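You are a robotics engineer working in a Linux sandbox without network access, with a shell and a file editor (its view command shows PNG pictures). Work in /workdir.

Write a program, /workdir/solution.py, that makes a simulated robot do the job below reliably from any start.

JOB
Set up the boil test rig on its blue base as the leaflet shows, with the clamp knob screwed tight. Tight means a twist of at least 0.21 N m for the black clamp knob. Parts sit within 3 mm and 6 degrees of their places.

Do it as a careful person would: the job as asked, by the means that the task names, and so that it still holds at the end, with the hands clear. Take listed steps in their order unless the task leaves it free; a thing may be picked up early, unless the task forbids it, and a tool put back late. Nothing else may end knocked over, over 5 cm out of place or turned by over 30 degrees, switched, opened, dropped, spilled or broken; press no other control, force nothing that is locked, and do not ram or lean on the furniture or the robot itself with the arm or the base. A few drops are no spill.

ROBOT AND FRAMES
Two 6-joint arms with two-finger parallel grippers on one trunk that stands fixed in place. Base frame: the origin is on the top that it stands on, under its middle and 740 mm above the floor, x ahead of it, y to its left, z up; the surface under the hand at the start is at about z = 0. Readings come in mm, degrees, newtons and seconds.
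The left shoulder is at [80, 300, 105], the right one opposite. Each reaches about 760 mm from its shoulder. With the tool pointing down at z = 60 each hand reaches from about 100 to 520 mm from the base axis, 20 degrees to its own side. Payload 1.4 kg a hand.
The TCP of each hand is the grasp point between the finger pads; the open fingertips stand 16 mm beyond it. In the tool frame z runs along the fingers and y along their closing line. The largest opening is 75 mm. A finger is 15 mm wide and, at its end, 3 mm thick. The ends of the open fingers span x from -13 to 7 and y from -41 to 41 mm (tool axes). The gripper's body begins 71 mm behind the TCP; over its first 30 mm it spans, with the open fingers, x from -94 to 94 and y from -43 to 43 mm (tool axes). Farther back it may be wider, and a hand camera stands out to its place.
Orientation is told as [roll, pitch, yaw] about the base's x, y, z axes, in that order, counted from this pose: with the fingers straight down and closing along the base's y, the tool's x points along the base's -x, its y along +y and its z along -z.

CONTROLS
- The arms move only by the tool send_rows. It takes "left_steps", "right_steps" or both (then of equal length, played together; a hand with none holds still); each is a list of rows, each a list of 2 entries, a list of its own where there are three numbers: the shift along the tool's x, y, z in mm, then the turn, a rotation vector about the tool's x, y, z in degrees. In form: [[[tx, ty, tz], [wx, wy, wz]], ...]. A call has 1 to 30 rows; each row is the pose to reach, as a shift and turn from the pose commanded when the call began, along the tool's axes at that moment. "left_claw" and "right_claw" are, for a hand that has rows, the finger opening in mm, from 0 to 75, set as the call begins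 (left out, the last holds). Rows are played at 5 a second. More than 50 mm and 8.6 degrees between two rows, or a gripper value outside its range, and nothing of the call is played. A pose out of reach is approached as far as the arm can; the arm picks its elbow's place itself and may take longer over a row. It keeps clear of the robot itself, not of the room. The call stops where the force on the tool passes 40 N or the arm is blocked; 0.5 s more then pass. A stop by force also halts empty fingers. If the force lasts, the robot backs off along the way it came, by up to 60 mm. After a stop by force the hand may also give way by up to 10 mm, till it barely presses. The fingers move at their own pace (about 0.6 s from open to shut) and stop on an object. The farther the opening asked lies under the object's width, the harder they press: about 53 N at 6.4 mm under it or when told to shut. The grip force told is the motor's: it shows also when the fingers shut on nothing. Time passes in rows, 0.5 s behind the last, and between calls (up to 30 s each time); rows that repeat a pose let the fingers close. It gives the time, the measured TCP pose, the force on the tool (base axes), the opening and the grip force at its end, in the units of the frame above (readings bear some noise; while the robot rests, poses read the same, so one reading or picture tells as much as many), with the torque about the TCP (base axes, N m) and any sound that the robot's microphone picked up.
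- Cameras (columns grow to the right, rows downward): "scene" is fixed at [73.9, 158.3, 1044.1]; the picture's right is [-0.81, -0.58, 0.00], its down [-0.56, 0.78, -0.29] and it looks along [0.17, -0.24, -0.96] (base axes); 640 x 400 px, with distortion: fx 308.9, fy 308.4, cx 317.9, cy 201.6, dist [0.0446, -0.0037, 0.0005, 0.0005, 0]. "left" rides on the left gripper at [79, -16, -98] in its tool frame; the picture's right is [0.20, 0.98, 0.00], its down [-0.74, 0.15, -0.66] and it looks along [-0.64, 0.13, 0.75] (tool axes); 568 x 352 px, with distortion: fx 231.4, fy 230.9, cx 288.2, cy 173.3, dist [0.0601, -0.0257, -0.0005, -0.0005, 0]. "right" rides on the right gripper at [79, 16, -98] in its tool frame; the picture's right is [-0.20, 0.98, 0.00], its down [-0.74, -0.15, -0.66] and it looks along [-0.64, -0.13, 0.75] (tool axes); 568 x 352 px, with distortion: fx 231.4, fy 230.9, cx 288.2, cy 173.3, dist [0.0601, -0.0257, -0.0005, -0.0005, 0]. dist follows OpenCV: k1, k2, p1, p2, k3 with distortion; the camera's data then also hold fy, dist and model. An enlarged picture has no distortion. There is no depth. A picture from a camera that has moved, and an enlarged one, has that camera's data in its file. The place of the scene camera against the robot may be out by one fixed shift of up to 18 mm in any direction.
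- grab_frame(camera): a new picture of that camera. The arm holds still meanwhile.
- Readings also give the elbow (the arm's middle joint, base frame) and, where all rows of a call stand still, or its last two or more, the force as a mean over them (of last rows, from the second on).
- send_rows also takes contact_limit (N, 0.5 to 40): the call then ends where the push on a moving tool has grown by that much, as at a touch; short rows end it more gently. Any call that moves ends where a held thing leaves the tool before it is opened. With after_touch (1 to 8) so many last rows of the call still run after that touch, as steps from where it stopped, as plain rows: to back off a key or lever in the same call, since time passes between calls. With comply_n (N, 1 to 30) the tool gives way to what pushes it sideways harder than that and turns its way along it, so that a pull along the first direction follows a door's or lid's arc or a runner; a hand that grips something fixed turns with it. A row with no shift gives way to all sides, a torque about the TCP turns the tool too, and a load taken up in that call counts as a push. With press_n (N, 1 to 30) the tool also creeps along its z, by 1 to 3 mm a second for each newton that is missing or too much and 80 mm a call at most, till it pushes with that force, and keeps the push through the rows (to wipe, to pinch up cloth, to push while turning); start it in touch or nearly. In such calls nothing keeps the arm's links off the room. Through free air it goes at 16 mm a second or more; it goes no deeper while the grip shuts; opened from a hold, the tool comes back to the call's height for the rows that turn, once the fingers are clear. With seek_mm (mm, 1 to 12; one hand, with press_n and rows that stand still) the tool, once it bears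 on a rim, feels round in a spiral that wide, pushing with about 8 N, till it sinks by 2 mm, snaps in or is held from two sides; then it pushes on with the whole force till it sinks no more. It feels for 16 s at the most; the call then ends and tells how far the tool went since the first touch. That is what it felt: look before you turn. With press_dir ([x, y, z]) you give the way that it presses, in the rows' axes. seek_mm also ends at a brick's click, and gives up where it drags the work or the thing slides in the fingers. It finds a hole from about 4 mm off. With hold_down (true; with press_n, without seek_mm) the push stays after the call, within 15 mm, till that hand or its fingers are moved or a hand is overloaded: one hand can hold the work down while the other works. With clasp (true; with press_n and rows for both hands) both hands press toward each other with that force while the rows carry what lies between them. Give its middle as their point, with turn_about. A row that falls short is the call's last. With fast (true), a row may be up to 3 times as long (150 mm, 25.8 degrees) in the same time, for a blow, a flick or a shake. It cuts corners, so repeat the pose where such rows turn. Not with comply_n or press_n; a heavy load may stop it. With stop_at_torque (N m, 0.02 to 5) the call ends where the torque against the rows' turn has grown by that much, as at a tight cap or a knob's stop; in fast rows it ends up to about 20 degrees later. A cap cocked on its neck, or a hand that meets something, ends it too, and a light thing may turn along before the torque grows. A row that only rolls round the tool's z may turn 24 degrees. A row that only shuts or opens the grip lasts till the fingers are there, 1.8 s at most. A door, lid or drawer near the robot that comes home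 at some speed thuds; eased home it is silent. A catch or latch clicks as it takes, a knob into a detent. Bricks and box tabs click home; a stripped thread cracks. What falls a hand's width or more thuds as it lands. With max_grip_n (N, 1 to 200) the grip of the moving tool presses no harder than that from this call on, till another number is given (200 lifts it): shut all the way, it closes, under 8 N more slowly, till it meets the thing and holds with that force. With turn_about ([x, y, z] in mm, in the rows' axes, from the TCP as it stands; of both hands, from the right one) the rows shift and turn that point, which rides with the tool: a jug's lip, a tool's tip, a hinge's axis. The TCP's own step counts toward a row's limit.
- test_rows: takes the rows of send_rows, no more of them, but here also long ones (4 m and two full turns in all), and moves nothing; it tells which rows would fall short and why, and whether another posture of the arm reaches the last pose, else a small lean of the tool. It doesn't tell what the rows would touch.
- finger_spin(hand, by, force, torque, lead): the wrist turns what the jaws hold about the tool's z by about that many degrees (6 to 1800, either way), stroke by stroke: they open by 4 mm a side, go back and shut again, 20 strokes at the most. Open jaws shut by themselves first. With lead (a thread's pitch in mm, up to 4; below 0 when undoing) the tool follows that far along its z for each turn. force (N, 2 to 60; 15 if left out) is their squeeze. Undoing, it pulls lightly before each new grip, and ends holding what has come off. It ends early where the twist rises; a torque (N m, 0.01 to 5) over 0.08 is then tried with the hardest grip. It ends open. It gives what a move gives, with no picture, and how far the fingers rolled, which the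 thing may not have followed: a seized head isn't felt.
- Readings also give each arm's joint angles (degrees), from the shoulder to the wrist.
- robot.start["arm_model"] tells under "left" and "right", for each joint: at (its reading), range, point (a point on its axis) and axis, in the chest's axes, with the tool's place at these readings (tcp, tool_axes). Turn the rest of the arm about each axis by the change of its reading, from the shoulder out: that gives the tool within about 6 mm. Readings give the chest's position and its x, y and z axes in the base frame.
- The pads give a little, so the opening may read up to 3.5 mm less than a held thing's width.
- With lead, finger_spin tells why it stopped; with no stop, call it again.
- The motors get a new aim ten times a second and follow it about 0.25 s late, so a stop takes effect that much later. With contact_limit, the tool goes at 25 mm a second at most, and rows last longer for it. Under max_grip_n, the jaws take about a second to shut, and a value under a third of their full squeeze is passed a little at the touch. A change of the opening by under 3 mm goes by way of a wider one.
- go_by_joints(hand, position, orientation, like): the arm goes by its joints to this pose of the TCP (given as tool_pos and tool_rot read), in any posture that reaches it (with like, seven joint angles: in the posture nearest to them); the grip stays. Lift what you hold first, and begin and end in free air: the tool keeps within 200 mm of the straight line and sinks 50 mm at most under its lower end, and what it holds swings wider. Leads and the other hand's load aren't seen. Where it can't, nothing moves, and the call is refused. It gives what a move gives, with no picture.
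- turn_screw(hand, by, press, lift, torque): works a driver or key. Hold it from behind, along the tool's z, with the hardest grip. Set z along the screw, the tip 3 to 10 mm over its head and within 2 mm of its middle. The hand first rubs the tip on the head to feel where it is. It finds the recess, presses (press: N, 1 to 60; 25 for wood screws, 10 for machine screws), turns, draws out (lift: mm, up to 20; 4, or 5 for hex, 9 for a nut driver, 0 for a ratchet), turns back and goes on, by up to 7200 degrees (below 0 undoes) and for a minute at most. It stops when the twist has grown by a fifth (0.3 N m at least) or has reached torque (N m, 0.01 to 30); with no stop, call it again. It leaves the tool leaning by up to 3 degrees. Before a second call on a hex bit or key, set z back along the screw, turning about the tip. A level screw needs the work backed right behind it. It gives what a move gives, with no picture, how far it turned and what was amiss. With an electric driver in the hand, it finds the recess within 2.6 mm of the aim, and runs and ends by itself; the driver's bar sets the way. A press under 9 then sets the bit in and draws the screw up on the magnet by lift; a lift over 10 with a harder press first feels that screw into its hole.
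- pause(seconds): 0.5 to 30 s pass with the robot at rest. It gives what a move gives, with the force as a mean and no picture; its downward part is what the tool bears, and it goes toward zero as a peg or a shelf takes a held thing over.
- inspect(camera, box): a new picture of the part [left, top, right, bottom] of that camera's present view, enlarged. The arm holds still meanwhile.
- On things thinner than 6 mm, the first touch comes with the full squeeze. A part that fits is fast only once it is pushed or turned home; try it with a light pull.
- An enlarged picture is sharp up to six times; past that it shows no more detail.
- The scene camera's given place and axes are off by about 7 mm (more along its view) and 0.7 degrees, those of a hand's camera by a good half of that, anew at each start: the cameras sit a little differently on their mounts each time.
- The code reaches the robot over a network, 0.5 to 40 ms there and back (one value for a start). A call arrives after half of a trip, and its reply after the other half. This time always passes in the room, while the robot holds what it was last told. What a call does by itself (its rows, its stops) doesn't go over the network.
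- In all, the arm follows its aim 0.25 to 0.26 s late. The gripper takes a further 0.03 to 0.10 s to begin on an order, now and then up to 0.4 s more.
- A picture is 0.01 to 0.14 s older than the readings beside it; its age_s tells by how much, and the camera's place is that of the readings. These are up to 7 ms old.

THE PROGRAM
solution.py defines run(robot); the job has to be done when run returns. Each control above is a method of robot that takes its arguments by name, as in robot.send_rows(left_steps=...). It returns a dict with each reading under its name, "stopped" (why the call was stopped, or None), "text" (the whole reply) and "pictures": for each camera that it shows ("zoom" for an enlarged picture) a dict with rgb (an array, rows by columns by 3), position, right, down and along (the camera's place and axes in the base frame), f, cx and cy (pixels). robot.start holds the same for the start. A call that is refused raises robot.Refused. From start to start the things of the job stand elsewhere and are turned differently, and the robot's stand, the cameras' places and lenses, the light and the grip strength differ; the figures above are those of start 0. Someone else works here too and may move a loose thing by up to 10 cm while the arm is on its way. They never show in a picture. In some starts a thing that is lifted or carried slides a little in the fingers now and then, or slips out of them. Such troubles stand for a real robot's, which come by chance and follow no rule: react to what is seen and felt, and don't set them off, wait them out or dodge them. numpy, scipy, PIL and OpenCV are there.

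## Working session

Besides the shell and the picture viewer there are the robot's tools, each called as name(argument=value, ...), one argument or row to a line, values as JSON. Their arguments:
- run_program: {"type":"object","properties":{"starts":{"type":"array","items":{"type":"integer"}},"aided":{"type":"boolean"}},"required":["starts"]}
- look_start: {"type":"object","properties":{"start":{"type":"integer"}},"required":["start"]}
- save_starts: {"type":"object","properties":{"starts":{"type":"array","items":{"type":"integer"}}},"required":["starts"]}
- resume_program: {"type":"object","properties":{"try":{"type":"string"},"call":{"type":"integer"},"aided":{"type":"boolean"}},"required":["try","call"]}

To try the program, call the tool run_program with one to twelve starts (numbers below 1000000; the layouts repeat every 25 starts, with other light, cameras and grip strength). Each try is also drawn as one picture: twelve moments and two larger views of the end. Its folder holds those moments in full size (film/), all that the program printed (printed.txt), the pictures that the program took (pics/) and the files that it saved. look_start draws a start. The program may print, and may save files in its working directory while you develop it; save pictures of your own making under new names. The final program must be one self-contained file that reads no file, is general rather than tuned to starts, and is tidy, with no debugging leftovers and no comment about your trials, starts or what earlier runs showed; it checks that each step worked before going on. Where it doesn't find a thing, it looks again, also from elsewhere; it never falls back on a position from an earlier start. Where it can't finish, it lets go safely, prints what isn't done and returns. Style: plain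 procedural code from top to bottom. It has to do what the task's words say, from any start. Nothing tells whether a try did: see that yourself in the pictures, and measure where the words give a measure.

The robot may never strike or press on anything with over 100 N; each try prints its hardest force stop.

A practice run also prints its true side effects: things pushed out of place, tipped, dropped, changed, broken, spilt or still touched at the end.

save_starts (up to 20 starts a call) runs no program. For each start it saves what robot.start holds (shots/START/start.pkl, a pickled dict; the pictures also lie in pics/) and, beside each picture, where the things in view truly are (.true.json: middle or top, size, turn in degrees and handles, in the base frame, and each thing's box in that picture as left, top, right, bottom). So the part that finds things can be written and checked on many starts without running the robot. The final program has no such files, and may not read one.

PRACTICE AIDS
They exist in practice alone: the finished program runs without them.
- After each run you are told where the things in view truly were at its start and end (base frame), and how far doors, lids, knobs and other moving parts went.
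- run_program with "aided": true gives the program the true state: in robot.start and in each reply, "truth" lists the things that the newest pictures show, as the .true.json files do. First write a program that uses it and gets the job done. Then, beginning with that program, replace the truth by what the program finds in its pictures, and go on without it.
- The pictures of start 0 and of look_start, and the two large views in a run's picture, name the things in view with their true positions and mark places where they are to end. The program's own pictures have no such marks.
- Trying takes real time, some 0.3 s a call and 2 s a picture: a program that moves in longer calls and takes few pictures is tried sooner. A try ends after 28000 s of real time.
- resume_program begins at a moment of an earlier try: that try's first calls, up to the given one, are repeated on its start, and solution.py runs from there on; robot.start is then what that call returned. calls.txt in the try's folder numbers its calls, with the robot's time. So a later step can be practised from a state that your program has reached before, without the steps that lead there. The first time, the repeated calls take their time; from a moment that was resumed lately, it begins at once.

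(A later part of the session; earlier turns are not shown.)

View /workdir/w/a.png

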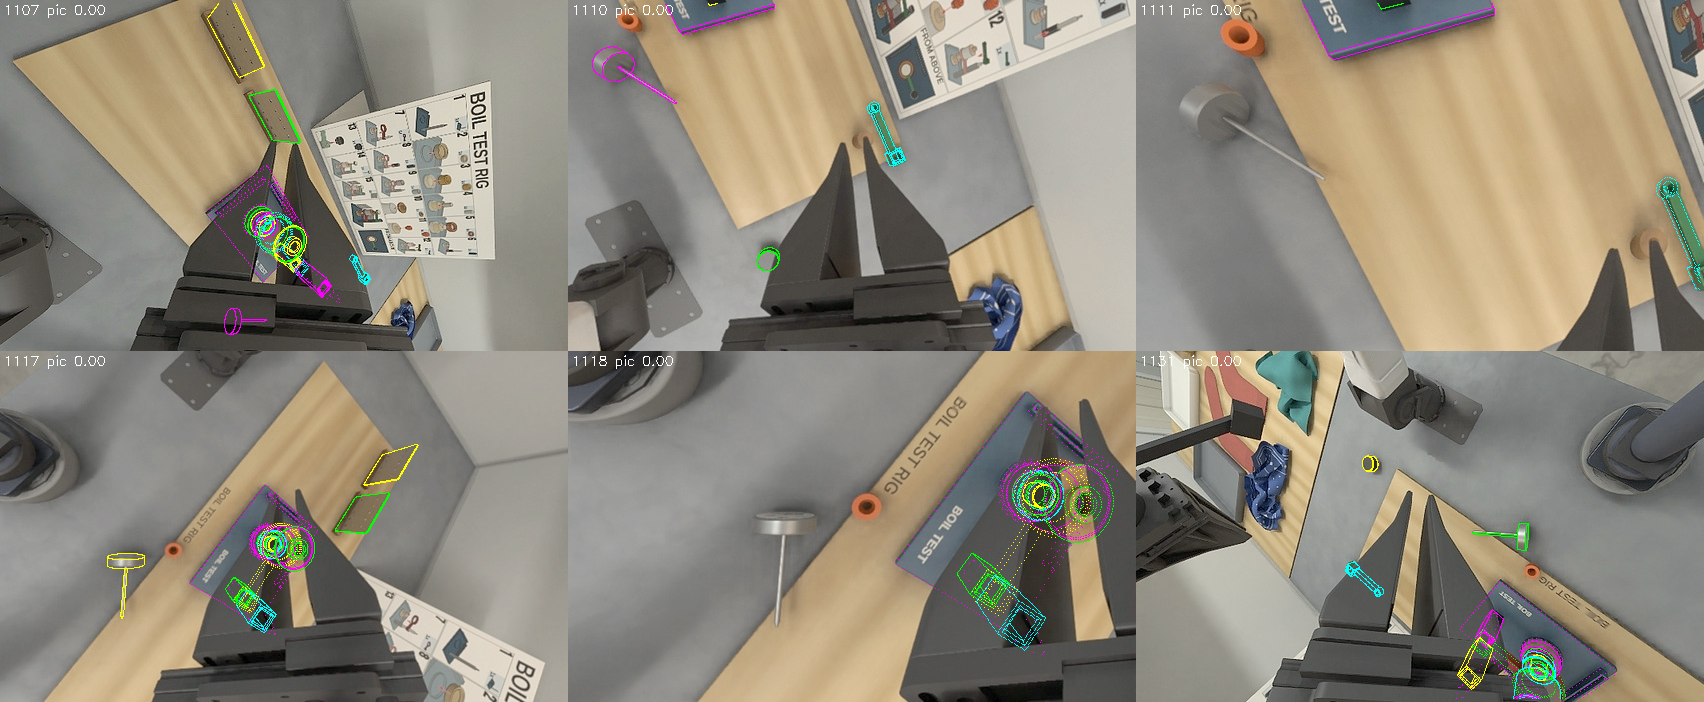

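```bash
cd /workdir && ls && wc -l src/*.py && cat src/h_survey.py
```

```text
exp
mk.sh
pics
runs
shots
solution.py
src
start0
w
   191 src/a_kin.py
    96 src/b_mesh.py
   172 src/c_fit.py
   141 src/d_parts.py
   167 src/e_space.py
   201 src/f_motion.py
   272 src/g_view.py
   207 src/h_survey.py
   178 src/i_plan.py
   597 src/j_hand.py
  2222 total


# ---------------------------------------------------------------- finding the loose parts

PLATE = BASE.blocks[0]


def beyond(job, points, flat):
    """How far the points lie outside the board or the plate, along its x and y."""
    return np.abs(apply(inverse((job.bench if flat is BOARD else job.base.pose) @ flat[0]), points)[..., :2]) - flat[1][:2]


def rim_of(flat):
    P, half, _ = flat
    return [(shifted(P, side * (half + 1) * axis - Z), half * (1 - axis) + 2 * axis - Z, 0.0) for axis in (X, Y) for side in (-1, 1)]


def known_blocks(job, *without):
    """All that is accounted for; after a setback a part may have come to lie on the plate, so only its rim is."""
    if not job.setbacks:
        return obstacles(job, *without)
    return obstacles(job, job.base, *without) + moved(job.base.pose, BASE.blocks[1:] + rim_of(PLATE))


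def ground_height(job, points):
    return sum(2 * flat[1][2] * np.clip(-0.3 - beyond(job, points, flat).max(-1) / 3, 0, 1) for flat in (BOARD, PLATE))


def settled(job, kind, T, eye):
    """The poses moved along the line of sight till the part touches what is under it."""
    for _ in range(2):
        skin, way = apply(T, kind.skin), eye - apply(T, kind.middle)
        T = shifted(T, way / way[..., 2:] * (ground_height(job, skin) - skin[..., 2]).max(-1, keepdims=True))
    return T


def leanings(job, spot, radius):
    """The turns by which a part at this spot may lean off the board's edge."""
    out, turns = beyond(job, spot, BOARD), [np.eye(3)]
    for k in np.flatnonzero((np.abs(out) < radius) & (out.max() < radius)):
        outward = job.bench[:3, k] * np.sign(apply(inverse(job.bench @ BOARD[0]), spot)[k])
        turns += [turn(np.cross(Z, outward) * angle) for angle in (8, 16, 25)]
    return np.array(turns)


def colours_around(job, pic, middle):
    """Lines of sight on a grid around the point, and the colours that they meet, freed of the light's cast."""
    eye, steps = pic["pose"][:3, 3], np.linspace(-65, 65, 40)
    rays = middle - eye + np.stack(np.meshgrid(steps, steps), -1).reshape(-1, 2) @ pic["pose"][:3, :2].T
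    rays = np.vstack([middle - eye, rays[in_frame(pic, rays @ pic["pose"][:3, :3])]])
    tones = sample(pic["tone"], project(pic, rays @ pic["pose"][:3, :3])[None])[0]
    colours = tones @ np.array([[1 / 3, 1, 0], [1 / 3, -1, 1], [1 / 3, 0, -1]])
    under = GROUND_COLOURS[np.round(ground_height(job, on_ground(eye, rays)) / 11).astype(int)]
    return Record(eye=eye, rays=rays, colours=colours - np.median(colours - under, 0))


def on_ground(eye, rays):
    return eye - unit(rays) * (eye[2] - 3) / np.minimum(unit(rays)[..., 2:], -0.1)


def colour_miss(kind, colours):
    return np.linalg.norm((colours - COLOURS[kind]) / ((0.4, 0.07, 0.11) + 0.14 * np.abs(COLOURS[kind])), axis=-1)


def colour_under(kind, T, grid):
    on = hidden(kind.shape, apply(inverse(T), grid.eye), apply(inverse(T), grid.eye + 2 * grid.rays))
    return np.median(grid.colours[on], 0) if on.any() else np.full(3, 9.0)


def fit_lying(job, pic, kind, T):
    """Fit a part that lies on the bench."""
    C = pic["pose"]
    per_mm = pic["f"] / norm(apply(T, kind.middle) - C[:3, 3])
    pixels = per_mm * max(4, kind.radius / 7)
    for reach in ((pixels, pixels / 2), (pixels / 3, max(2.0, 0.7 * per_mm))):
        T = settled(job, kind, T, C[:3, 3])
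        tilt = 8 if len(leanings(job, apply(T, kind.middle), kind.radius)) > 1 else 2
        back = np.kron(np.eye(2), T[:3, :3])
        fit = fit_pose(kind.shape, T, [(pic, C, [])], back.T @ held_by((6, 6, 1.5), (tilt, tilt, 8)) @ back, reach, 260)
        T = fit.pose
    return fit


def guesses_at(job, pic, kind, seed):
    """A few unlike poses near the seed at which the kind's edges match best."""
    eye, span = pic["pose"][:3, 3], kind.radius + 8
    turns = (leanings(job, seed, 1.6 * kind.radius)[:, None] @ kind.lies).reshape(-1, 3, 3)
    poses = settled(job, kind, pose(seed - turns @ kind.middle, turns), eye)
    top = from_above(pic, seed, 2.3 * span, max(kind.radius / 50, 0.5))
    scores, shifts = (np.array(column) for column in zip(*best_shifts(top, kind, inverse(top["pose"]) @ poses, span / top["scale"], 2)))
    poses = shifted(poses, shifts @ top["pose"][:3, :2].T * (eye - apply(poses, kind.middle))[:, 2:] / top["f"])
    skins, guesses = apply(poses, kind.skin[::5]), []
    while len(guesses) < 6 and scores.max() > 0:
        guesses.append(poses[scores.argmax()])
        scores[np.linalg.norm(skins - skins[scores.argmax()], axis=2).mean(1) < 0.2 * kind.radius] = 0
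    return guesses


def identify(job, pic, seed, kinds, guesses=()):
    """The fit, with its kind, that best accounts for the edges and colours at the seed; None if none does."""
    pic = with_clear_cells(job, pic)
    grid, fits = colours_around(job, pic, seed), []
    near = np.linalg.norm(grid.rays - grid.rays[0], axis=1) < 26
    for kind in kinds:
        if guesses or (colour_miss(kind, grid.colours[near]) < 2).sum() > 3:
            for T in [*guesses, *guesses_at(job, pic, kind, seed)]:
                if colour_miss(kind, colour_under(kind, T, grid)) < 4:
                    fit = fit_lying(job, pic, kind, T)
                    fit.kind, fit.miss = kind, colour_miss(kind, colour_under(kind, fit.pose, grid))
                    usual = abs(angle_between(fit.pose[:3, 2], Z) - angle_between(kind.lies[0][:, 2], Z)) < 40
                    fit.trust = (1 if usual else 0.8) / (1 + fit.miss ** 2 / 5)
                    fits.append(fit)
    fits = [fit for fit in fits if fit.in_view > 0.4 and fit.trust * (fit.share - CHANCE) * fit.in_view ** 0.5 > 0.11]
    return max(fits, key=lambda fit: fit.trust * fit.evidence, default=None)


def on_show(job, pic, points, blocks):
    """Which points does the picture show, with neither the arms nor these blocks in the way?"""
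    eye, arm, other = pic["pose"][:3, 3], pic["arm"], other_arm(job, pic["arm"])
    seen = in_frame(pic, apply(inverse(pic["pose"]), points), 0)
    shape, tool = pic["grippers"][HANDS.index(arm.hand)]
    seen[seen] = ~hidden(shape, apply(inverse(tool), eye), apply(inverse(tool), points[seen]))
    arms = arm_blocks(other, posture(job, other), opening_of(job, other)) + arm_blocks(arm, posture(job, arm))[4:]
    seen[seen] = ~blocked(eye, points[seen], blocks + arms)
    return seen


def with_clear_cells(job, pic):
    uv = np.stack(np.meshgrid(*(np.arange(0, size, CELL) for size in pic["size"]), indexing="ij"), -1) + (CELL - 1) / 2
    rays = np.concatenate([uv - pic["centre"], np.full(uv.shape[:2] + (1,), pic["f"])], -1) @ pic["pose"][:3, :3].T
    points = on_ground(pic["pose"][:3, 3], rays)
    clear = on_bench(job, points)
    clear[clear] = on_show(job, pic, points[clear], known_blocks(job) + moved(job.bench, rim_of(BOARD)))
    return {**pic, "clear": cv2.erode(clear.astype(np.uint8), np.ones((2, 2))) > 0}


def on_bench(job, points):
    x, y, _ = np.moveaxis(points - job.bench[1, 3] * Y, -1, 0)
    return (x > -45) & (x < job.bench[0, 3] + 400) & (y > -575) & (y < 600)


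def seeds_in(job, pic):
    """Places on the bench where sharp edges run several ways and nothing known accounts for them, strongest first."""
    eye = pic["pose"][:3, 3]
    top = from_above(with_clear_cells(job, pic), np.append(eye[:2], 14), min(1.6 * eye[2], 480), 1.5)
    shown = cv2.erode((top["shown"] & (elevation(eye - top["spots"]) > 32)).astype(np.uint8), np.ones((3, 3)))
    sharp = top["tone"] - cv2.GaussianBlur(top["tone"], (0, 0), 2.0)
    gx, gy = (cv2.Sobel(sharp, cv2.CV_32F, dx, 1 - dx, scale=0.25) for dx in (1, 0))
    xx, xy, yy = (gx * gx).sum(2), (gx * gy).sum(2), (gy * gy).sum(2)
    xx, xy, yy = [cv2.GaussianBlur(part * shown / (xx + yy + 0.07 ** 2), (0, 0), 8) for part in (xx, xy, yy)]
    crossing = (xx + yy - np.hypot(xx - yy, 2 * xy)) / 2
    peaks = (crossing == cv2.dilate(crossing, np.ones((21, 21)))) & (crossing > 0.055)
    return top["spots"][peaks][np.argsort(-crossing[peaks])]


def loose(job, kind=None):
    return [thing for thing in job.things if not thing.seated and not thing.held and kind in (None, thing.kind)]


def scan(job, arm):
    """Take in anew all loose parts that this hand's camera shows; gives its picture."""
    wide = look(job, arm)
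    eye = wide["pose"][:3, 3]
    stale = [thing for thing in loose(job) if thing.kind in COLOURS and elevation(eye - thing.pose[:3, 3]) > 40
             and on_show(job, wide, apply(thing.pose, 1.15 * thing.kind.skin), obstacles(job, thing)).all()]
    job.things = [thing for thing in job.things if thing not in stale]
    known, unnamed = len(job.things), []
    for seed in seeds_in(job, wide):
        if not blocked(eye, np.array([2 * seed - eye]), [b for t in job.things[known:] for b in moved(t.pose, t.kind.blocks)])[0]:
            fit = identify(job, look(job, arm, corners_around(seed, (100, 100, 0))), seed, COLOURS)
            if fit:
                new_thing(job, fit.kind, fit.pose)
            else:
                unnamed.append(2 * seed - eye)
    for thing in stale if unnamed else []:
        alone = all(norm(thing.pose[:3, 3] - other.pose[:3, 3]) > 20 for other in job.things[known:])
        if alone and blocked(eye, np.array(unnamed), moved(thing.pose, thing.kind.blocks)).any():
            job.things.append(thing)
    return wide


def bench_spots(job):
    """A grid over the part of the table where loose things can lie within reach."""
    spots = np.array([(x, y, 15.0) for x in range(-10, 640, 25) for y in range(-525, 576, 25)]) + job.bench[1, 3] * Y
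    spots[:, 2] = np.maximum(ground_height(job, spots) + 6, 15)
    near = np.min([np.linalg.norm(spots - foot[:3, 3], axis=1) for foot in FOOT.values()], 0) < 600
    return spots[near & (clearance(spots[:, None], [0.0], stacked(known_blocks(job, *loose(job))), 20) > 12)]


def survey(job, spots, done, side=0 * X):
    """Look over the spots, view by view, till done() holds; side tilts the choice of views to one side."""
    while len(spots) and not done():
        apart = np.linalg.norm(spots[:, None] - spots, axis=2)
        middle = spots[((apart < 150).sum(1) - np.linalg.norm(spots - job.base.pose[:3, 3], axis=1) / 12).argmax()]
        away = np.linalg.norm(spots - middle, axis=1)

        def liking(arm, q, eyes):
            ways = eyes - middle
            return np.minimum(elevation(ways), 72) / 12 - np.abs(np.linalg.norm(ways, axis=1) - 400) / 100 + 4 * unit(ways) @ side

        try:
            arm = take_view(job, best_views(job, list(job.arms.values()), job.dice.permutation(spots[away < 190])[:24], liking, checks=10))
            pic = scan(job, arm)
            seen = on_show(job, pic, spots, obstacles(job, *loose(job))) & (elevation(pic["pose"][:3, 3] - spots) > 40)
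        except Trouble:
            seen = away < 80
        spots = spots[~seen & (away > 45)]
```

```bash
cd /workdir && cat src/j_hand.py
```

```text
# ---------------------------------------------------------------- watching closely
# A track is what is known of one shape's pose: the pose and the information on it, kept up from picture to picture.

def new_track(shape, T, point, mm, degrees):
    """A track that is loose by so much along and about the axes of T's frame, at this point of that frame."""
    R, lever = T[:3, :3], point - apply(T, shape["middle"])
    rows = np.block([[R, np.radians(np.cross(R.T, lever)).T], [0 * R, R]])
    return Record(shape=shape, pose=T, known=rows.T @ held_by(mm, degrees) @ rows, share=0.0, in_view=0.0)


def refit(track, sights, mm, count=400, tries=1):
    """Bring the track up to these sights, seeking its edges within about so many millimetres, from so many first guesses."""
    pic, C, _ = sights[0]
    middle = track.shape["middle"]
    per_mm = pic["f"] / norm(apply(track.pose, middle) - C[:3, 3])
    reach = np.geomspace(max(mm * per_mm, 3), max(0.5 * per_mm, 2), 4)

    def merit(fit):
        gone = nudge_of(inverse(track.pose) @ fit.pose, middle)
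        return fit.share - 0.004 * gone @ track.known @ gone

    starts = SCATTER[:tries] @ np.linalg.cholesky(np.linalg.inv(track.known)).T
    fit = max((fit_pose(track.shape, track.pose, sights, track.known, reach, count, start) for start in starts), key=merit)
    track.share, track.in_view = fit.share, fit.in_view
    if fit.share > SEEN:
        track.pose = fit.pose
        track.known = np.linalg.inv(np.linalg.inv(track.known + fit.told) + np.linalg.inv(held_by(0.4, 0.25)))
    return fit.share > SEEN


def missing(track):
    return track.share < SEEN and track.in_view > 0.3


SEEN = 0.42
SCATTER = np.vstack([np.zeros(6), np.kron(np.random.default_rng(0).normal(size=(30, 6)), [[1.2], [-1.2]])])


def box_around(kind, T, margin):
    skin = apply(T, kind.skin)
    return corners_around((skin.min(0) + skin.max(0)) / 2, np.ptp(skin, axis=0) / 2 + margin)


def hold_track(arm, looseness=1.0):
    return new_track(arm.load.kind.shape, arm.hold, PINCH, looseness * np.array([1.5, 0.8, 1.5]), looseness * np.array([1.5, 4, 2]))


def watch_hold(job, arm, track, pics):
    """See how the hand holds its load; if that matches worse than before, it may have slid, and is sought more widely."""
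    back = inverse(tool_pose(job, arm))
    sights = [(pic, back @ C, [(shape, back @ T) for shape, T in blockers]) for pic, C, blockers in sights_of(job, pics, arm.load)]
    usual, before = track.share or 0.68, arm.hold
    refit(track, sights, 3, tries=3 if track.share else 9)
    for looseness, poor in ((3, usual - 0.08), (8, SEEN + 0.06)):
        if track.share < poor:
            wide = hold_track(arm, looseness)
            refit(wide, sights, 4, tries=33)
            track = wide if wide.share > max(track.share + 0.06, SEEN) else track
    keep('hold', n=pics[-1]['n'], ns=[p['n'] for p in pics], kind=arm.load.kind.name, before=before, pose=track.pose, share=track.share, in_view=track.in_view, tool=tool_pose(job, arm))
    if missing(track) and arm.load.kind is SCREEN:
        lose_load(job, arm)
    arm.hold = track.pose
    return track


# ---------------------------------------------------------------- watching the rig
# A camera tells little along its line of sight, so the free hand watches from the side. While the hands work at the
# rig, each arm's frame is trimmed till the rig lies in its pictures where it is held to be.

SWAYING = (POT_RING, POT, LID, BUNG, PROBE_ARM, KNOB, THERMOMETER)
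RIG_CORNERS = corners_around((0, 0, 95), (67, 100, 95))


def trim(job, arm, pics, things):
    """Set the arm's frame, and with it these pictures of its camera, right by the base and the things on it.

    Where that matches badly, the base may have been pushed over the board, and is sought more widely.
    """
    back, sights = inverse(job.base.pose), sights_of(job, pics, job.base, *things)
    shape = mesh(*[placed(back @ thing.pose, solid) for thing in (job.base, *things) for solid in thing.kind.solids])
    track = arm.rig or new_track(shape, job.base.pose, tool_pose(job, arm)[:3, 3], 2.0, (0.35, 0.35, 0.6))
    track.shape, track.pose = shape, job.base.pose
    refit(track, sights, 2.5 if arm.rig else 5, 1200)
    if track.share < 0.58 and track.in_view > 0.1:
        wide = new_track(shape, job.base.pose, apply(job.base.pose, (*POST, 80)), (7, 7, 1.5), (0.3, 0.3, 4))
        if refit(wide, sights, 6, 300, 41) and refit(wide, sights, 2.5, 1200) and wide.share > track.share + 0.06:
            print("   wide trim", arm.hand[0], np.round(nudge_of(back @ wide.pose, np.array([*POST, 80])), 1))
            track = wide
    arm.rig, shift = track, job.base.pose @ inverse(track.pose)
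    arm.foot = shift @ arm.foot
    for pic in pics:
        pic["pose"] = shift @ pic["pose"]
    keep('trim', n=pics[0]['n'], hand=arm.hand, share=arm.rig.share, in_view=arm.rig.in_view, off=nudge_of(FOOT[arm.hand] @ inverse(arm.foot), apply(job.base.pose, (0, 0, 80))))


def end_trims(job):
    """Undo the trims. The base is loose, so most of what they agree on is taken for a move of its own."""
    middle = apply(job.base.pose, BASE.middle)
    seen = [nudge_of(FOOT[arm.hand] @ inverse(arm.foot), middle) for arm in job.arms.values() if arm.rig]
    if seen:
        move = np.mean(seen, 0) * (1, 1, 0, 0, 0, 1)
        shift = nudge(move * np.clip(norm(move) / 5, 0.5, 1), middle)
        for thing in (job.base, *job.mounted):
            thing.pose = shift @ thing.pose
    for arm in job.arms.values():
        arm.foot, arm.rig = FOOT[arm.hand], None


def review(job, pics, things):
    """See anew how these mounted things sit, each starting from where the thing that bears it now is."""
    before = {thing: thing.pose for thing in (job.base, *job.mounted)}
    for thing, step in zip(job.mounted, LEAFLET_STEPS):
        bearer = receiver(job, step)
        if thing in things:
            thing.pose = bearer.pose @ between(step.seat, inverse(before[bearer]) @ thing.pose, 0.7)
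            track = new_track(thing.kind.shape, thing.pose, thing.pose[:3, 3], (0.6, 0.6, 1.5 if step.kind is KNOB else 0.5), (1.2, 1.2, 2))
            if refit(track, sights_of(job, pics, thing), 2.5, 300) and track.in_view > 0.15:
                thing.pose = track.pose
            keep('review', n=pics[0]['n'], kind=thing.kind.name, pose=thing.pose, share=track.share, in_view=track.in_view, off=nudge_of(inverse(job.base.pose @ step.place) @ thing.pose, thing.kind.middle))


def watch_rig(job, viewers, points, anew):
    """Close pictures of the points from these hands, in trimmed frames; anew, the things that can sway are reviewed too."""
    close, swaying = [], [thing for thing in job.mounted if thing.kind in SWAYING]
    for arm in viewers:
        for holder in filter(lambda holder: holder.load, job.arms.values()):
            holder.load.pose = tool_pose(job, holder) @ holder.hold
        pics = [look(job, arm, points), look(job, arm, apply(job.base.pose, RIG_CORNERS))]
        if anew and swaying and arm is not viewers[-1]:
            trim(job, arm, pics, [thing for thing in job.mounted if thing not in swaying])
            review(job, pics, swaying)
        trim(job, arm, pics, job.mounted)
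        close.append(pics[0])
    return [{**pic, "grippers": grippers_of(job)} for pic in close]


def post_witness(job, arm, points, tools):
    """Bring the other hand to where it sees the points from the side, clear of this arm at those tool poses.

    Gives the arms to look with, this one last.
    """
    middle = points.mean(0)
    own = unit(apply(tools[0], arm.given_mount[:3, 3]) - middle)

    def liking(_, q, eyes):
        ways = eyes - middle
        across = np.linalg.norm(np.cross(unit(ways), own), axis=1)
        return 5 * np.minimum(across, 0.9) - np.abs(elevation(ways) - 30) / 20 - np.abs(np.linalg.norm(ways, axis=1) - 250) / 100

    keep_off = [b for T in tools for b in arm_blocks(arm, solve_joints(arm.foot, T), opening_of(job, arm) + RELEASE_GAP)]
    try:
        return [take_view(job, best_views(job, [other_arm(job, arm)], points, liking, keep_off=keep_off, margin=28), False), arm]
    except Trouble:
        go_home(job, other_arm(job, arm))
        return [arm]


# ---------------------------------------------------------------- taking and setting down

def pinch_height(job, arm):
    return apply(tool_pose(job, arm), PINCH)[2]


def lead_of(job, arm):
    """How far the aim lies below the hand; it grows as the hand presses down."""
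    return np.diff(apply(chain(arm.foot, np.array([arm.aim, read_joints(job, arm)]))[-1], PINCH)[:, 2])[0]


def lift(job, arm, T):
    if not glide(job, arm, T, 14.0):
        glide(job, arm, T, 14.0)


def take(job, thing, plan):
    """Come down on the thing, following it in the pictures, and lift it as far as planned."""
    arm, kind, up = plan.arm, thing.kind, upward(plan.tool)
    tool_on_part, planned = inverse(thing.pose) @ plan.tool, plan.tool
    go_home(job, other_arm(job, arm))
    travel(job, arm, solve_joints(arm.foot, shifted(planned, BENCH_RISES[0] * up)), plan.width + TAKE_GAP)
    tilt = 1.0 if abs(wrap(angle_between(thing.pose[:3, 2], Z), 90)) < 3 and len(leanings(job, thing.pose[:3, 3], kind.radius)) == 1 else 5.0
    track = new_track(kind.shape, thing.pose, apply(thing.pose, kind.middle), (4, 4, 2), (tilt, tilt, 6))
    try:
        for rise in (28, 17, 11):
            pic = look(job, arm, box_around(kind, thing.pose, 12))
            refit(track, sights_of(job, [pic], thing), 3, tries=17 if rise > 20 else 3)
            keep('take', n=pic['n'], kind=kind.name, rise=rise, before=thing.pose, pose=track.pose, share=track.share, in_view=track.in_view)
            if missing(track) and (rise > 20 or track.share < 0.3):
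                forget(job, thing, apply(thing.pose, kind.middle), "is not where it was")
            thing.pose = track.pose
            if max(np.divide(gap(thing.pose @ tool_on_part, planned), (10, 10))) > 1:
                raise Trouble(f"the {kind.name} lies otherwise than planned")
            glide(job, arm, shifted(thing.pose @ tool_on_part, rise * up), 10.0)
        for rise in (7.5, 4.5, 2, 0):
            glide(job, arm, shifted(thing.pose @ tool_on_part, rise * up))
        if max(np.divide(gap(tool_pose(job, arm), thing.pose @ tool_on_part), (4, 3))) > 1:
            raise Trouble(f"the fingers could not get round the {kind.name}")
        set_claw(job, arm, 0)
        keep('grip', kind=kind.name, width=plan.width, opening=opening_of(job, arm), off=nudge_of(inverse(thing.pose @ tool_on_part) @ tool_pose(job, arm), PINCH), state=state(job))
        if not -4.5 < opening_of(job, arm) - plan.width < 2.5:
            set_claw(job, arm, plan.width + TAKE_GAP)
            raise Trouble(f"the fingers missed the {kind.name}")
        arm.load, arm.hold, arm.held_width, thing.held = thing, inverse(tool_pose(job, arm)) @ thing.pose, opening_of(job, arm), True
        arm.hold[1, 3] -= (arm.hold @ np.append(apply(tool_on_part, PINCH), 1))[1]
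        arm.grip_width = plan.width
    finally:
        if not (arm.load and plan.in_place):
            lift(job, arm, shifted(planned, BENCH_RISES[0] * up))
    check_hold(job, arm)


def lower(job, arm, T, rises, steer_down_to, push=5.0):
    """Step down through the rises over the tool pose T till something holds the hand up; tells the rise left."""
    start, goal, arm.slack = lead_of(job, arm), apply(T, PINCH)[2], arm.aim - read_joints(job, arm)
    for before, rise in zip([pinch_height(job, arm) - goal, *rises], rises):
        height = pinch_height(job, arm)
        if rise >= steer_down_to:
            done = glide(job, arm, shifted(T, rise * Z), 6.0)
        else:
            done = trace(job, arm, shifted(T, np.linspace(before * Z, rise * Z, 2 + int(abs(before - rise) / 6))))
        keep('lower', rise=rise, off=apply(tool_pose(job, arm) @ arm.hold, arm.load.kind.foot) - apply(T @ arm.hold, arm.load.kind.foot), rot=rotvec_of(tool_pose(job, arm)[:3, :3] @ T[:3, :3].T), lead=lead_of(job, arm) - start, force=job.reading[arm.hand + "_wrist_force"], stopped=job.reading["stopped"])
        check_hold(job, arm)
        start += np.clip(lead_of(job, arm) - start, 0, 0.1 * abs(height - pinch_height(job, arm)))
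        if not done or lead_of(job, arm) - start > push:
            break
    return pinch_height(job, arm) - goal


def let_go(job, arm):
    """Take the push off, and open the fingers just enough."""
    relax(job, arm)
    thing = arm.load
    thing.pose, thing.held, arm.load = tool_pose(job, arm) @ arm.hold, False, None
    set_claw(job, arm, arm.grip_width + RELEASE_GAP)


def set_down(job, arm, tool):
    """Put what the hand holds on the bench, with the tool at about that pose."""
    travel(job, arm, solve_joints(arm.foot, shifted(tool, BENCH_RISES[0] * upward(tool))))
    try:
        lower(job, arm, tool, (20, 9, 5, 2, -1, -3, -5), 2, 3.0)
        let_go(job, arm)
        set_claw(job, arm, arm.grip_width + TAKE_GAP)
    finally:
        lift(job, arm, shifted(tool, BENCH_RISES[0] * upward(tool)))


# ---------------------------------------------------------------- seating a part

def as_seated(job, step, T):
    """Of the poses that are just like T for the step's part, the one that is turned most like its seat."""
    poses = T @ step.kind.same
    return poses[(poses[:, :3, :3] * seat_of(job, step)[:3, :3]).sum((1, 2)).argmax()]


def at_seat(job, step, T):
    """Is the step's part, at this pose, on its way in?"""
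    off = inverse(seat_of(job, step)) @ as_seated(job, step, T)
    return norm(off[:2, 3]) < 7 and -5 < off[2, 3] < step.entry + 6 and angle_between(off[:3, 2], Z) < 12


def misfit(job, step, T):
    """How badly the step's part sits at this pose; up to 1 is good, and 1.35 about the most that will do."""
    seat = receiver(job, step).pose @ step.seat
    point = 90 * X if step.kind in (POT_RING, PROBE_ARM) else step.kind.foot if step.kind is SCREEN else step.kind.middle
    height, tilt = apply(inverse(seat), T[:3, 3])[2], angle_between(T[:3, 2], seat[:3, 2])
    from_place, from_best = (norm((apply(T, point) - apply(goal, point))[:2]) for goal in (place_of(job, step), seat_of(job, step)))
    aside = min(from_place, from_best + 1)
    return max((height if step.kind is KNOB else abs(height)) / 2.2, tilt / 4.5, aside / 2.2)


def put_in(job, arm, step, viewers, drop):
    """Line up what the hand holds by the pictures and lower it; where it is held up, look again and try once more."""
    planned, track = seat_of(job, step) @ inverse(arm.hold), hold_track(arm)
    height = pinch_height(job, arm) - apply(planned, PINCH)[2]
    halts = step.entry + np.array([15, 8, 5.5]) if height > step.entry + 10 else [min(height + 3, step.entry + 5.5)] * 2
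    for attempt in range(4):
        for number, rise in enumerate(halts):
            now = tool_pose(job, arm) @ arm.hold
            points = np.vstack([box_around(step.kind, now, 8), box_around(step.kind, shifted(now, -min(rise + 8, 30) * Z), 14)])
< truncated lines 282-294 >
...d up at {left:.1f}/{drop:.0f}")
        relax(job, arm)
        halts = [min(left + 7, step.entry + 5.5)] * 2
        glide(job, arm, shifted(goal, halts[0] * Z), 6.0)
    raise Trouble(f"the {step.kind.name} stopped {left:.0f} mm short of its seat")


def check_seat(job, step, thing, viewers):
    """Look whether the thing, now free, sits where it should; only then does it count as mounted."""
    guesses, thing.pose = (seat_of(job, step), thing.pose), seat_of(job, step)
    pics = watch_rig(job, viewers, box_around(step.kind, thing.pose, 22), True)
    tracks = [new_track(step.kind.shape, T, T[:3, 3], mm, 2.5) for T, mm in zip(guesses, (1.2, (2.5, 2.5, 4)))]
    for track, tries in zip(tracks, (5, 13)):
        refit(track, sights_of(job, pics, thing), 2.5, tries=tries)
    track = tracks[int(tracks[1].share > tracks[0].share + 0.05)]
    keep('seated', n=pics[0]['n'], ns=[p['n'] for p in pics], kind=thing.kind.name, pose=track.pose, share=track.share, shares=[t.share for t in tracks], in_view=track.in_view, off=nudge_of(inverse(job.base.pose @ step.place) @ track.pose, step.kind.middle))
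    print(f"   seen {track.share:.2f} {track.in_view:.2f} misfit {misfit(job, step, track.pose):.1f}", np.round(nudge_of(inverse(job.base.pose @ step.place) @ track.pose, step.kind.middle), 1)[:5 if len(step.kind.same) >= ROUND else 6])
    if track.in_view > 0.15:
        if track.share < SEEN:
            forget(job, thing, thing.pose[:3, 3] * (1, 1, 0), "is not in its seat")
        thing.pose = track.pose
        if misfit(job, step, thing.pose) > job.leeway:
            job.leeway = min(job.leeway + 0.2, 1.6)
            raise Trouble(f"the {step.kind.name} sits askew")
    thing.seated = True
    job.mounted.append(thing)


def seat(job, arm, step, tool, drop):
    """Put what the hand holds into its seat, with the tool ending at about that pose, and see that it sits."""
    thing, place = arm.load, seat_of(job, step)
    arm.hold = inverse(tool) @ as_seated(job, step, tool @ arm.hold)
    top = step.entry + 26
    if at_seat(job, step, tool_pose(job, arm) @ arm.hold):
        top = min(top, pinch_height(job, arm) - apply(tool, PINCH)[2] + BENCH_RISES[0])
    else:
        go_home(job, other_arm(job, arm))
        travel(job, arm, solve_joints(arm.foot, shifted(tool, top * Z)))
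    skin = job.dice.permutation(step.kind.skin)[:12]
    points = np.vstack([apply(shifted(place, (min(top, step.entry) + 8) * Z), skin * (1, 1, 0.3) + 0.7 * step.kind.foot),
                        apply(place, skin[:6] * (1, 1, 0) + (2 * step.kind.middle[2] - step.kind.foot[2] + 4) * Z)])
    viewers = post_witness(job, arm, points, shifted(tool, np.linspace(top * Z, drop * Z, 4)))
    try:
        try:
            check_hold(job, arm)
            left = put_in(job, arm, step, viewers, drop)
            print(f"   left {left:.1f}/{drop:.0f} {len(viewers)}", end="")
            let_go(job, arm)
        except Trouble as trouble:
            if arm.load:
                raise
            print(trouble)
            thing.pose, thing.held = tool_pose(job, arm) @ arm.hold, False
            job.things.append(thing)
            set_claw(job, arm, arm.grip_width + RELEASE_GAP)
        lift(job, arm, shifted(tool_pose(job, arm), min(22, apply(tool, PINCH)[2] + top - pinch_height(job, arm)) * Z))
        arm.rig = None
        check_seat(job, step, thing, viewers)
    finally:
        if not arm.load or top > step.entry + 10:
            lift(job, arm, shifted(tool, top * Z))
        end_trims(job)


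def only_hold(arm):
    return Record(tools=inverse(arm.hold)[None], widths=np.array([arm.grip_width]), costs=np.zeros(1))


def put_aside(job, arm):
    """Set what the hand holds on the bench: at one of the rated stops or, failing these, just as it hangs."""
    thing = arm.load
    tool = best_stop(job, arm, thing, only_hold(arm))[2]
    if tool is None:
        turns = np.array([tool_axes(yaw, 20) for yaw in range(0, 360, 45)]) @ arm.hold[:3, :3]
        job.stops = [(0.0, T) for T in free_places(job, thing, turns)]
        tool = best_stop(job, arm, thing, only_hold(arm))[2]
    if tool is None:
        raise Trouble(f"there is no place to set the {thing.kind.name} down")
    job.stops = []
    set_down(job, arm, tool)


def deliver(job, arm, step):
    """Take what the hand holds to its seat or, if this hold won't do for that, to a stop on the bench."""
    thing = arm.load
    check_hold(job, arm)
    track = watch_hold(job, arm, hold_track(arm), [look(job, arm, box_around(thing.kind, tool_pose(job, arm) @ arm.hold, 14))])
    now = tool_pose(job, arm) @ arm.hold
    if at_seat(job, step, now):
        return seat(job, arm, step, seat_of(job, step) @ inverse(as_seated(job, step, now)) @ tool_pose(job, arm), 0)
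    ways = ways_to_seat(job, arm, thing, only_hold(arm), step)
    if ways.costs[0] < (np.inf if job.direct else REGRIP_COST) and not missing(track):
        return seat(job, arm, step, ways.tools[0], ways.left[0])
    if thing.kind is SCREEN:
        raise Trouble("the draft screen cannot reach its slot in this hold")
    job.stops = job.stops or rate_stops(job, thing, {a: ways_to_seat(job, a, thing, holds_of(a, thing.kind), step).costs for a in job.arms.values()})
    put_aside(job, arm)


# ---------------------------------------------------------------- screwing the knob tight
# The arm cannot point straight down that high, so the hand swings round the stud, stroke by stroke.

KNOB_DOWN = 183.5
FIRM_TWIST = 0.36
USUAL_DRAG = 0.08


def plan_strokes(job, knob):
    """The arm, the tool's pose at the start of a stroke, the width of the knob there, and the stroke's angle."""
    best = Record(cost=np.inf)
    for arm in job.arms.values():
        holds = holds_of(arm, KNOB)
        for stroke in (120, 105, 90, 75, 60, 45):
            ways = ways_at(job, arm, knob, holds, knob.pose, np.array([25.0, 0, -8]), drop=-8, stroke=stroke)
            costs = ways.costs + holds.costs + 400 / stroke
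            if costs.min() < best.cost:
                best = Record(arm=arm, tool=ways.tools[costs.argmin()], width=holds.widths[costs.argmin()], stroke=stroke, cost=costs.min())
    if best.cost == np.inf:
        raise Trouble("there is no way to turn the knob")
    return best


def twist_felt(job, arm, axis):
    lever = (tool_pose(job, arm)[:3, 3] - axis) / 1000
    return job.reading[arm.hand + "_torque"][2] + np.cross(lever, job.reading[arm.hand + "_wrist_force"])[2]


def yielding(job, arm):
    """A level shift that takes off the hand's sideways push on what it grips; the base would slide under little."""
    force = np.multiply(job.reading[arm.hand + "_wrist_force"], (1, 1, 0))
    return 0.45 * unit(force) * np.clip(norm(force) - 1.0, 0, 8)


def turn_once(job, plan, axis, drags, leap):
    """One clockwise stroke in leaps, and in small steps once the knob resists; gives the angle and whether it is firm.

    drags keeps what was felt at each angle before, which is the arm's own friction; only the twist beyond that counts.
    """
    arm, angle, start, twists = plan.arm, 0, tool_pose(job, plan.arm), [0.0]
    while angle < plan.stroke:
        goal = min(angle + 4 if twists[-1] > 0.15 else (angle // leap + 1) * leap, plan.stroke)
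        poses = np.array([turned(start, -Z * a, axis) for a in [*np.linspace(angle, goal, 1 + math.ceil((goal - angle) / 6)), goal]])
        done, angle = trace(job, arm, [poses[0], *shifted(poses[1:], yielding(job, arm))]), goal
        felt, before = twist_felt(job, arm, axis), drags.setdefault(round(angle / 15), [USUAL_DRAG] * 2)
        twists.append(felt - np.median(before))
        keep('twist', angle=angle, felt=felt, net=twists[-1], force=job.reading[arm.hand + "_wrist_force"], off=apply(tool_pose(job, arm), PINCH) - axis)
        before += [felt] if twists[-1] < 0.1 and leap > 10 else []
        if not done or np.mean(twists[-3:]) > FIRM_TWIST or min(twists[-7:]) > 0.7 * FIRM_TWIST:
            print("   firm", angle, np.round(twists[-7:], 2))
            return angle, done
    return angle, False


def watch_knob(job, viewers, knob):
    """See how high the knob stands on the stud."""
    end_trims(job)
    rest(job, 1.2)
    pics = watch_rig(job, viewers, box_around(KNOB, knob.pose, 22), False)
    track = new_track(KNOB.shape, knob.pose, knob.pose[:3, 3], (0.4, 0.4, 1.5), 1.0)
    refit(track, sights_of(job, pics, knob), 2, tries=7)
    height = apply(inverse(job.base.pose), track.pose[:3, 3])[2]
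    knob.pose = job.base.pose @ pose((*POST, height))
    keep('knob', n=pics[0]['n'], kind='knob', pose=track.pose, share=track.share, height=height, base=job.base.pose)
    if missing(track) and height > KNOB_DOWN + 5 and job.setbacks > 1:
        job.mounted.remove(knob)
        forget(job, knob, knob.pose[:3, 3] * (1, 1, 0), "has left the stud")
    return height


def tighten(job, knob):
    """Turn the knob down its thread till it is home and resists firmly in two strokes running."""
    height = apply(inverse(job.base.pose), knob.pose[:3, 3])[2]
    knob.pose = job.base.pose @ pose((*POST, height))
    plan = plan_strokes(job, knob)
    arm, tool_on_knob, drags = plan.arm, inverse(knob.pose) @ plan.tool, {}
    print(f"{job.reading['time']:.0f} s strokes of {plan.stroke} {arm.hand} cost {plan.cost:.1f}")
    go_home(job, other_arm(job, arm))
    travel(job, arm, solve_joints(arm.foot, shifted(plan.tool, 25 * Z)), plan.width + TAKE_GAP)
    swept = [turned(shifted(plan.tool, rise * Z), -Z * a, knob.pose[:3, 3]) for rise in (-8, 20) for a in np.linspace(0, plan.stroke, 5)]
    viewers = post_witness(job, arm, apply(knob.pose, corners_around((0, 0, 0), (20, 20, 10))), swept)
    try:
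        glide(job, arm, shifted(plan.tool, 14 * Z))
        strayed, firm = 0.0, False
        for stroke in range(round(9 * 360 / plan.stroke)):
            if stroke % 3 == 0 or strayed > 2.2 or firm:
                height = watch_knob(job, viewers, knob)
            start, axis = knob.pose @ tool_on_knob, knob.pose[:3, 3]
            for _ in range(2 + (stroke == 0)):
                glide(job, arm, start)
            set_claw(job, arm, 0)
            start = tool_pose(job, arm)
            if abs(opening_of(job, arm) - plan.width) > 4 or norm((apply(start, PINCH) - axis)[:2]) > 6:
                raise Trouble("the fingers missed the knob")
            axis = axis + start[:3, 1] * (start[:3, 1] @ (apply(start, PINCH) - axis))
            was_firm = firm
            angle, firm = turn_once(job, plan, axis, drags, 6 if firm else 35 if height > KNOB_DOWN + 3.5 else 15)
            strayed = norm((apply(tool_pose(job, arm), PINCH) - knob.pose[:3, 3])[:2])
            set_claw(job, arm, plan.width + TAKE_GAP)
            if firm and was_firm and height < KNOB_DOWN + 3.5:
                print(f"   tight after {stroke} strokes, height {height:.1f}")
                return
            trace(job, arm, [turned(start, -Z * a, axis) for a in np.linspace(angle, 0, 1 + math.ceil(angle / 7.5))])
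    finally:
        set_claw(job, arm, plan.width + TAKE_GAP)
        lift(job, arm, shifted(tool_pose(job, arm), 25 * Z))
        end_trims(job)
    raise Trouble("the knob did not come tight")


# ---------------------------------------------------------------- the job

def inspect_at(job, place):
    """Look closely from above at what lies at this place."""
    def liking(arm, q, eyes):
        ways = eyes - place
        return np.minimum(elevation(ways), 68) / 10 - np.abs(np.linalg.norm(ways, axis=1) - 260) / 60

    points = corners_around(place, (55, 55, 0))
    nearest = min(loose(job), key=lambda thing: norm(apply(thing.pose, thing.kind.middle) - place), default=None)
    scan(job, take_view(job, best_views(job, list(job.arms.values()), points, liking, nearest, checks=12)))


def locate(job, kind):
    """The loose things of this kind that were seen just now; looks near, then everywhere, then from other sides."""
    if kind is SCREEN:
        return loose(job, kind) or [new_thing(job, SCREEN, job.bench @ T) for T in HOLDERS]
    for side in (0 * X, 0 * X, Y, -Y, X):
        for thing in loose(job, kind):
            job.last_place = apply(thing.pose, kind.middle)
            inspect_at(job, job.last_place)
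            found = [t for t in loose(job, kind) if norm(t.pose[:3, 3] - job.last_place) < 140]
            if found:
                return found
        spots = bench_spots(job)
        if job.last_place is not None:
            spots, job.last_place = spots[np.linalg.norm(spots - job.last_place, axis=1) < 200], None
        survey(job, spots, lambda: loose(job, kind), side)
    raise Trouble(f"the {kind.name} was not found")


def fetch(job, step):
    """Take the step's part: where it sits askew in its seat, or else from the bench."""
    plans = []
    askew = [thing for thing in loose(job, step.kind) if at_seat(job, step, thing.pose)]
    for thing in askew or locate(job, step.kind):
        try:
            plans.append((plan_take(job, thing, step, bool(askew)), thing, job.stops))
        except Trouble as trouble:
            print(trouble)
    if not plans:
        raise Trouble(f"the {step.kind.name} is out of reach")
    plan, thing, job.stops = min(plans, key=lambda entry: entry[0].cost)
    job.direct = plan.direct
    print(f"{job.reading['time']:.0f} s {step.kind.name} {plan.arm.hand[0]} {plan.cost:.1f} {'' if plan.direct else 'regrip'}", end="")
    take(job, thing, plan)


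def holders(job):
    return [arm for arm in job.arms.values() if arm.load]


def mount(job, step):
    """Carry out one step of the leaflet, starting afresh from how things stand after each setback."""
    job.setbacks, job.leeway = 0, 1.0
    for _ in range(18):
        try:
            if len(job.mounted) > LEAFLET_STEPS.index(step):
                if step.kind is KNOB:
                    tighten(job, job.mounted[-1])
                return
            if holders(job):
                deliver(job, holders(job)[0], step)
            else:
                fetch(job, step)
        except Trouble as trouble:
            job.setbacks += 1
            print("  !", trouble)
    raise Trouble(f"the {step.kind.name} could not be put in place")


def get_ready(job):
    raise_hands(job)
    first = find_base(job)
    park_arms(job)
    for arm in (first, other_arm(job, first)):
        calibrate(job, arm)
    find_leaflet(job)
    for T in HOLDERS:
        new_thing(job, SCREEN, job.bench @ T)
    wanted = [step.kind for step in LEAFLET_STEPS]
    survey(job, bench_spots(job), lambda: all(len(loose(job, kind)) >= wanted.count(kind) for kind in wanted))


def withdraw(job):
    """Set down what a hand still holds, and take both hands away from the rig."""
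    for _ in range(3):
        for arm in job.arms.values():
            try:
                if arm.load:
                    put_aside(job, arm)
                go_home(job, arm)
            except Trouble as trouble:
                job.setbacks += 1
                print(trouble)
```

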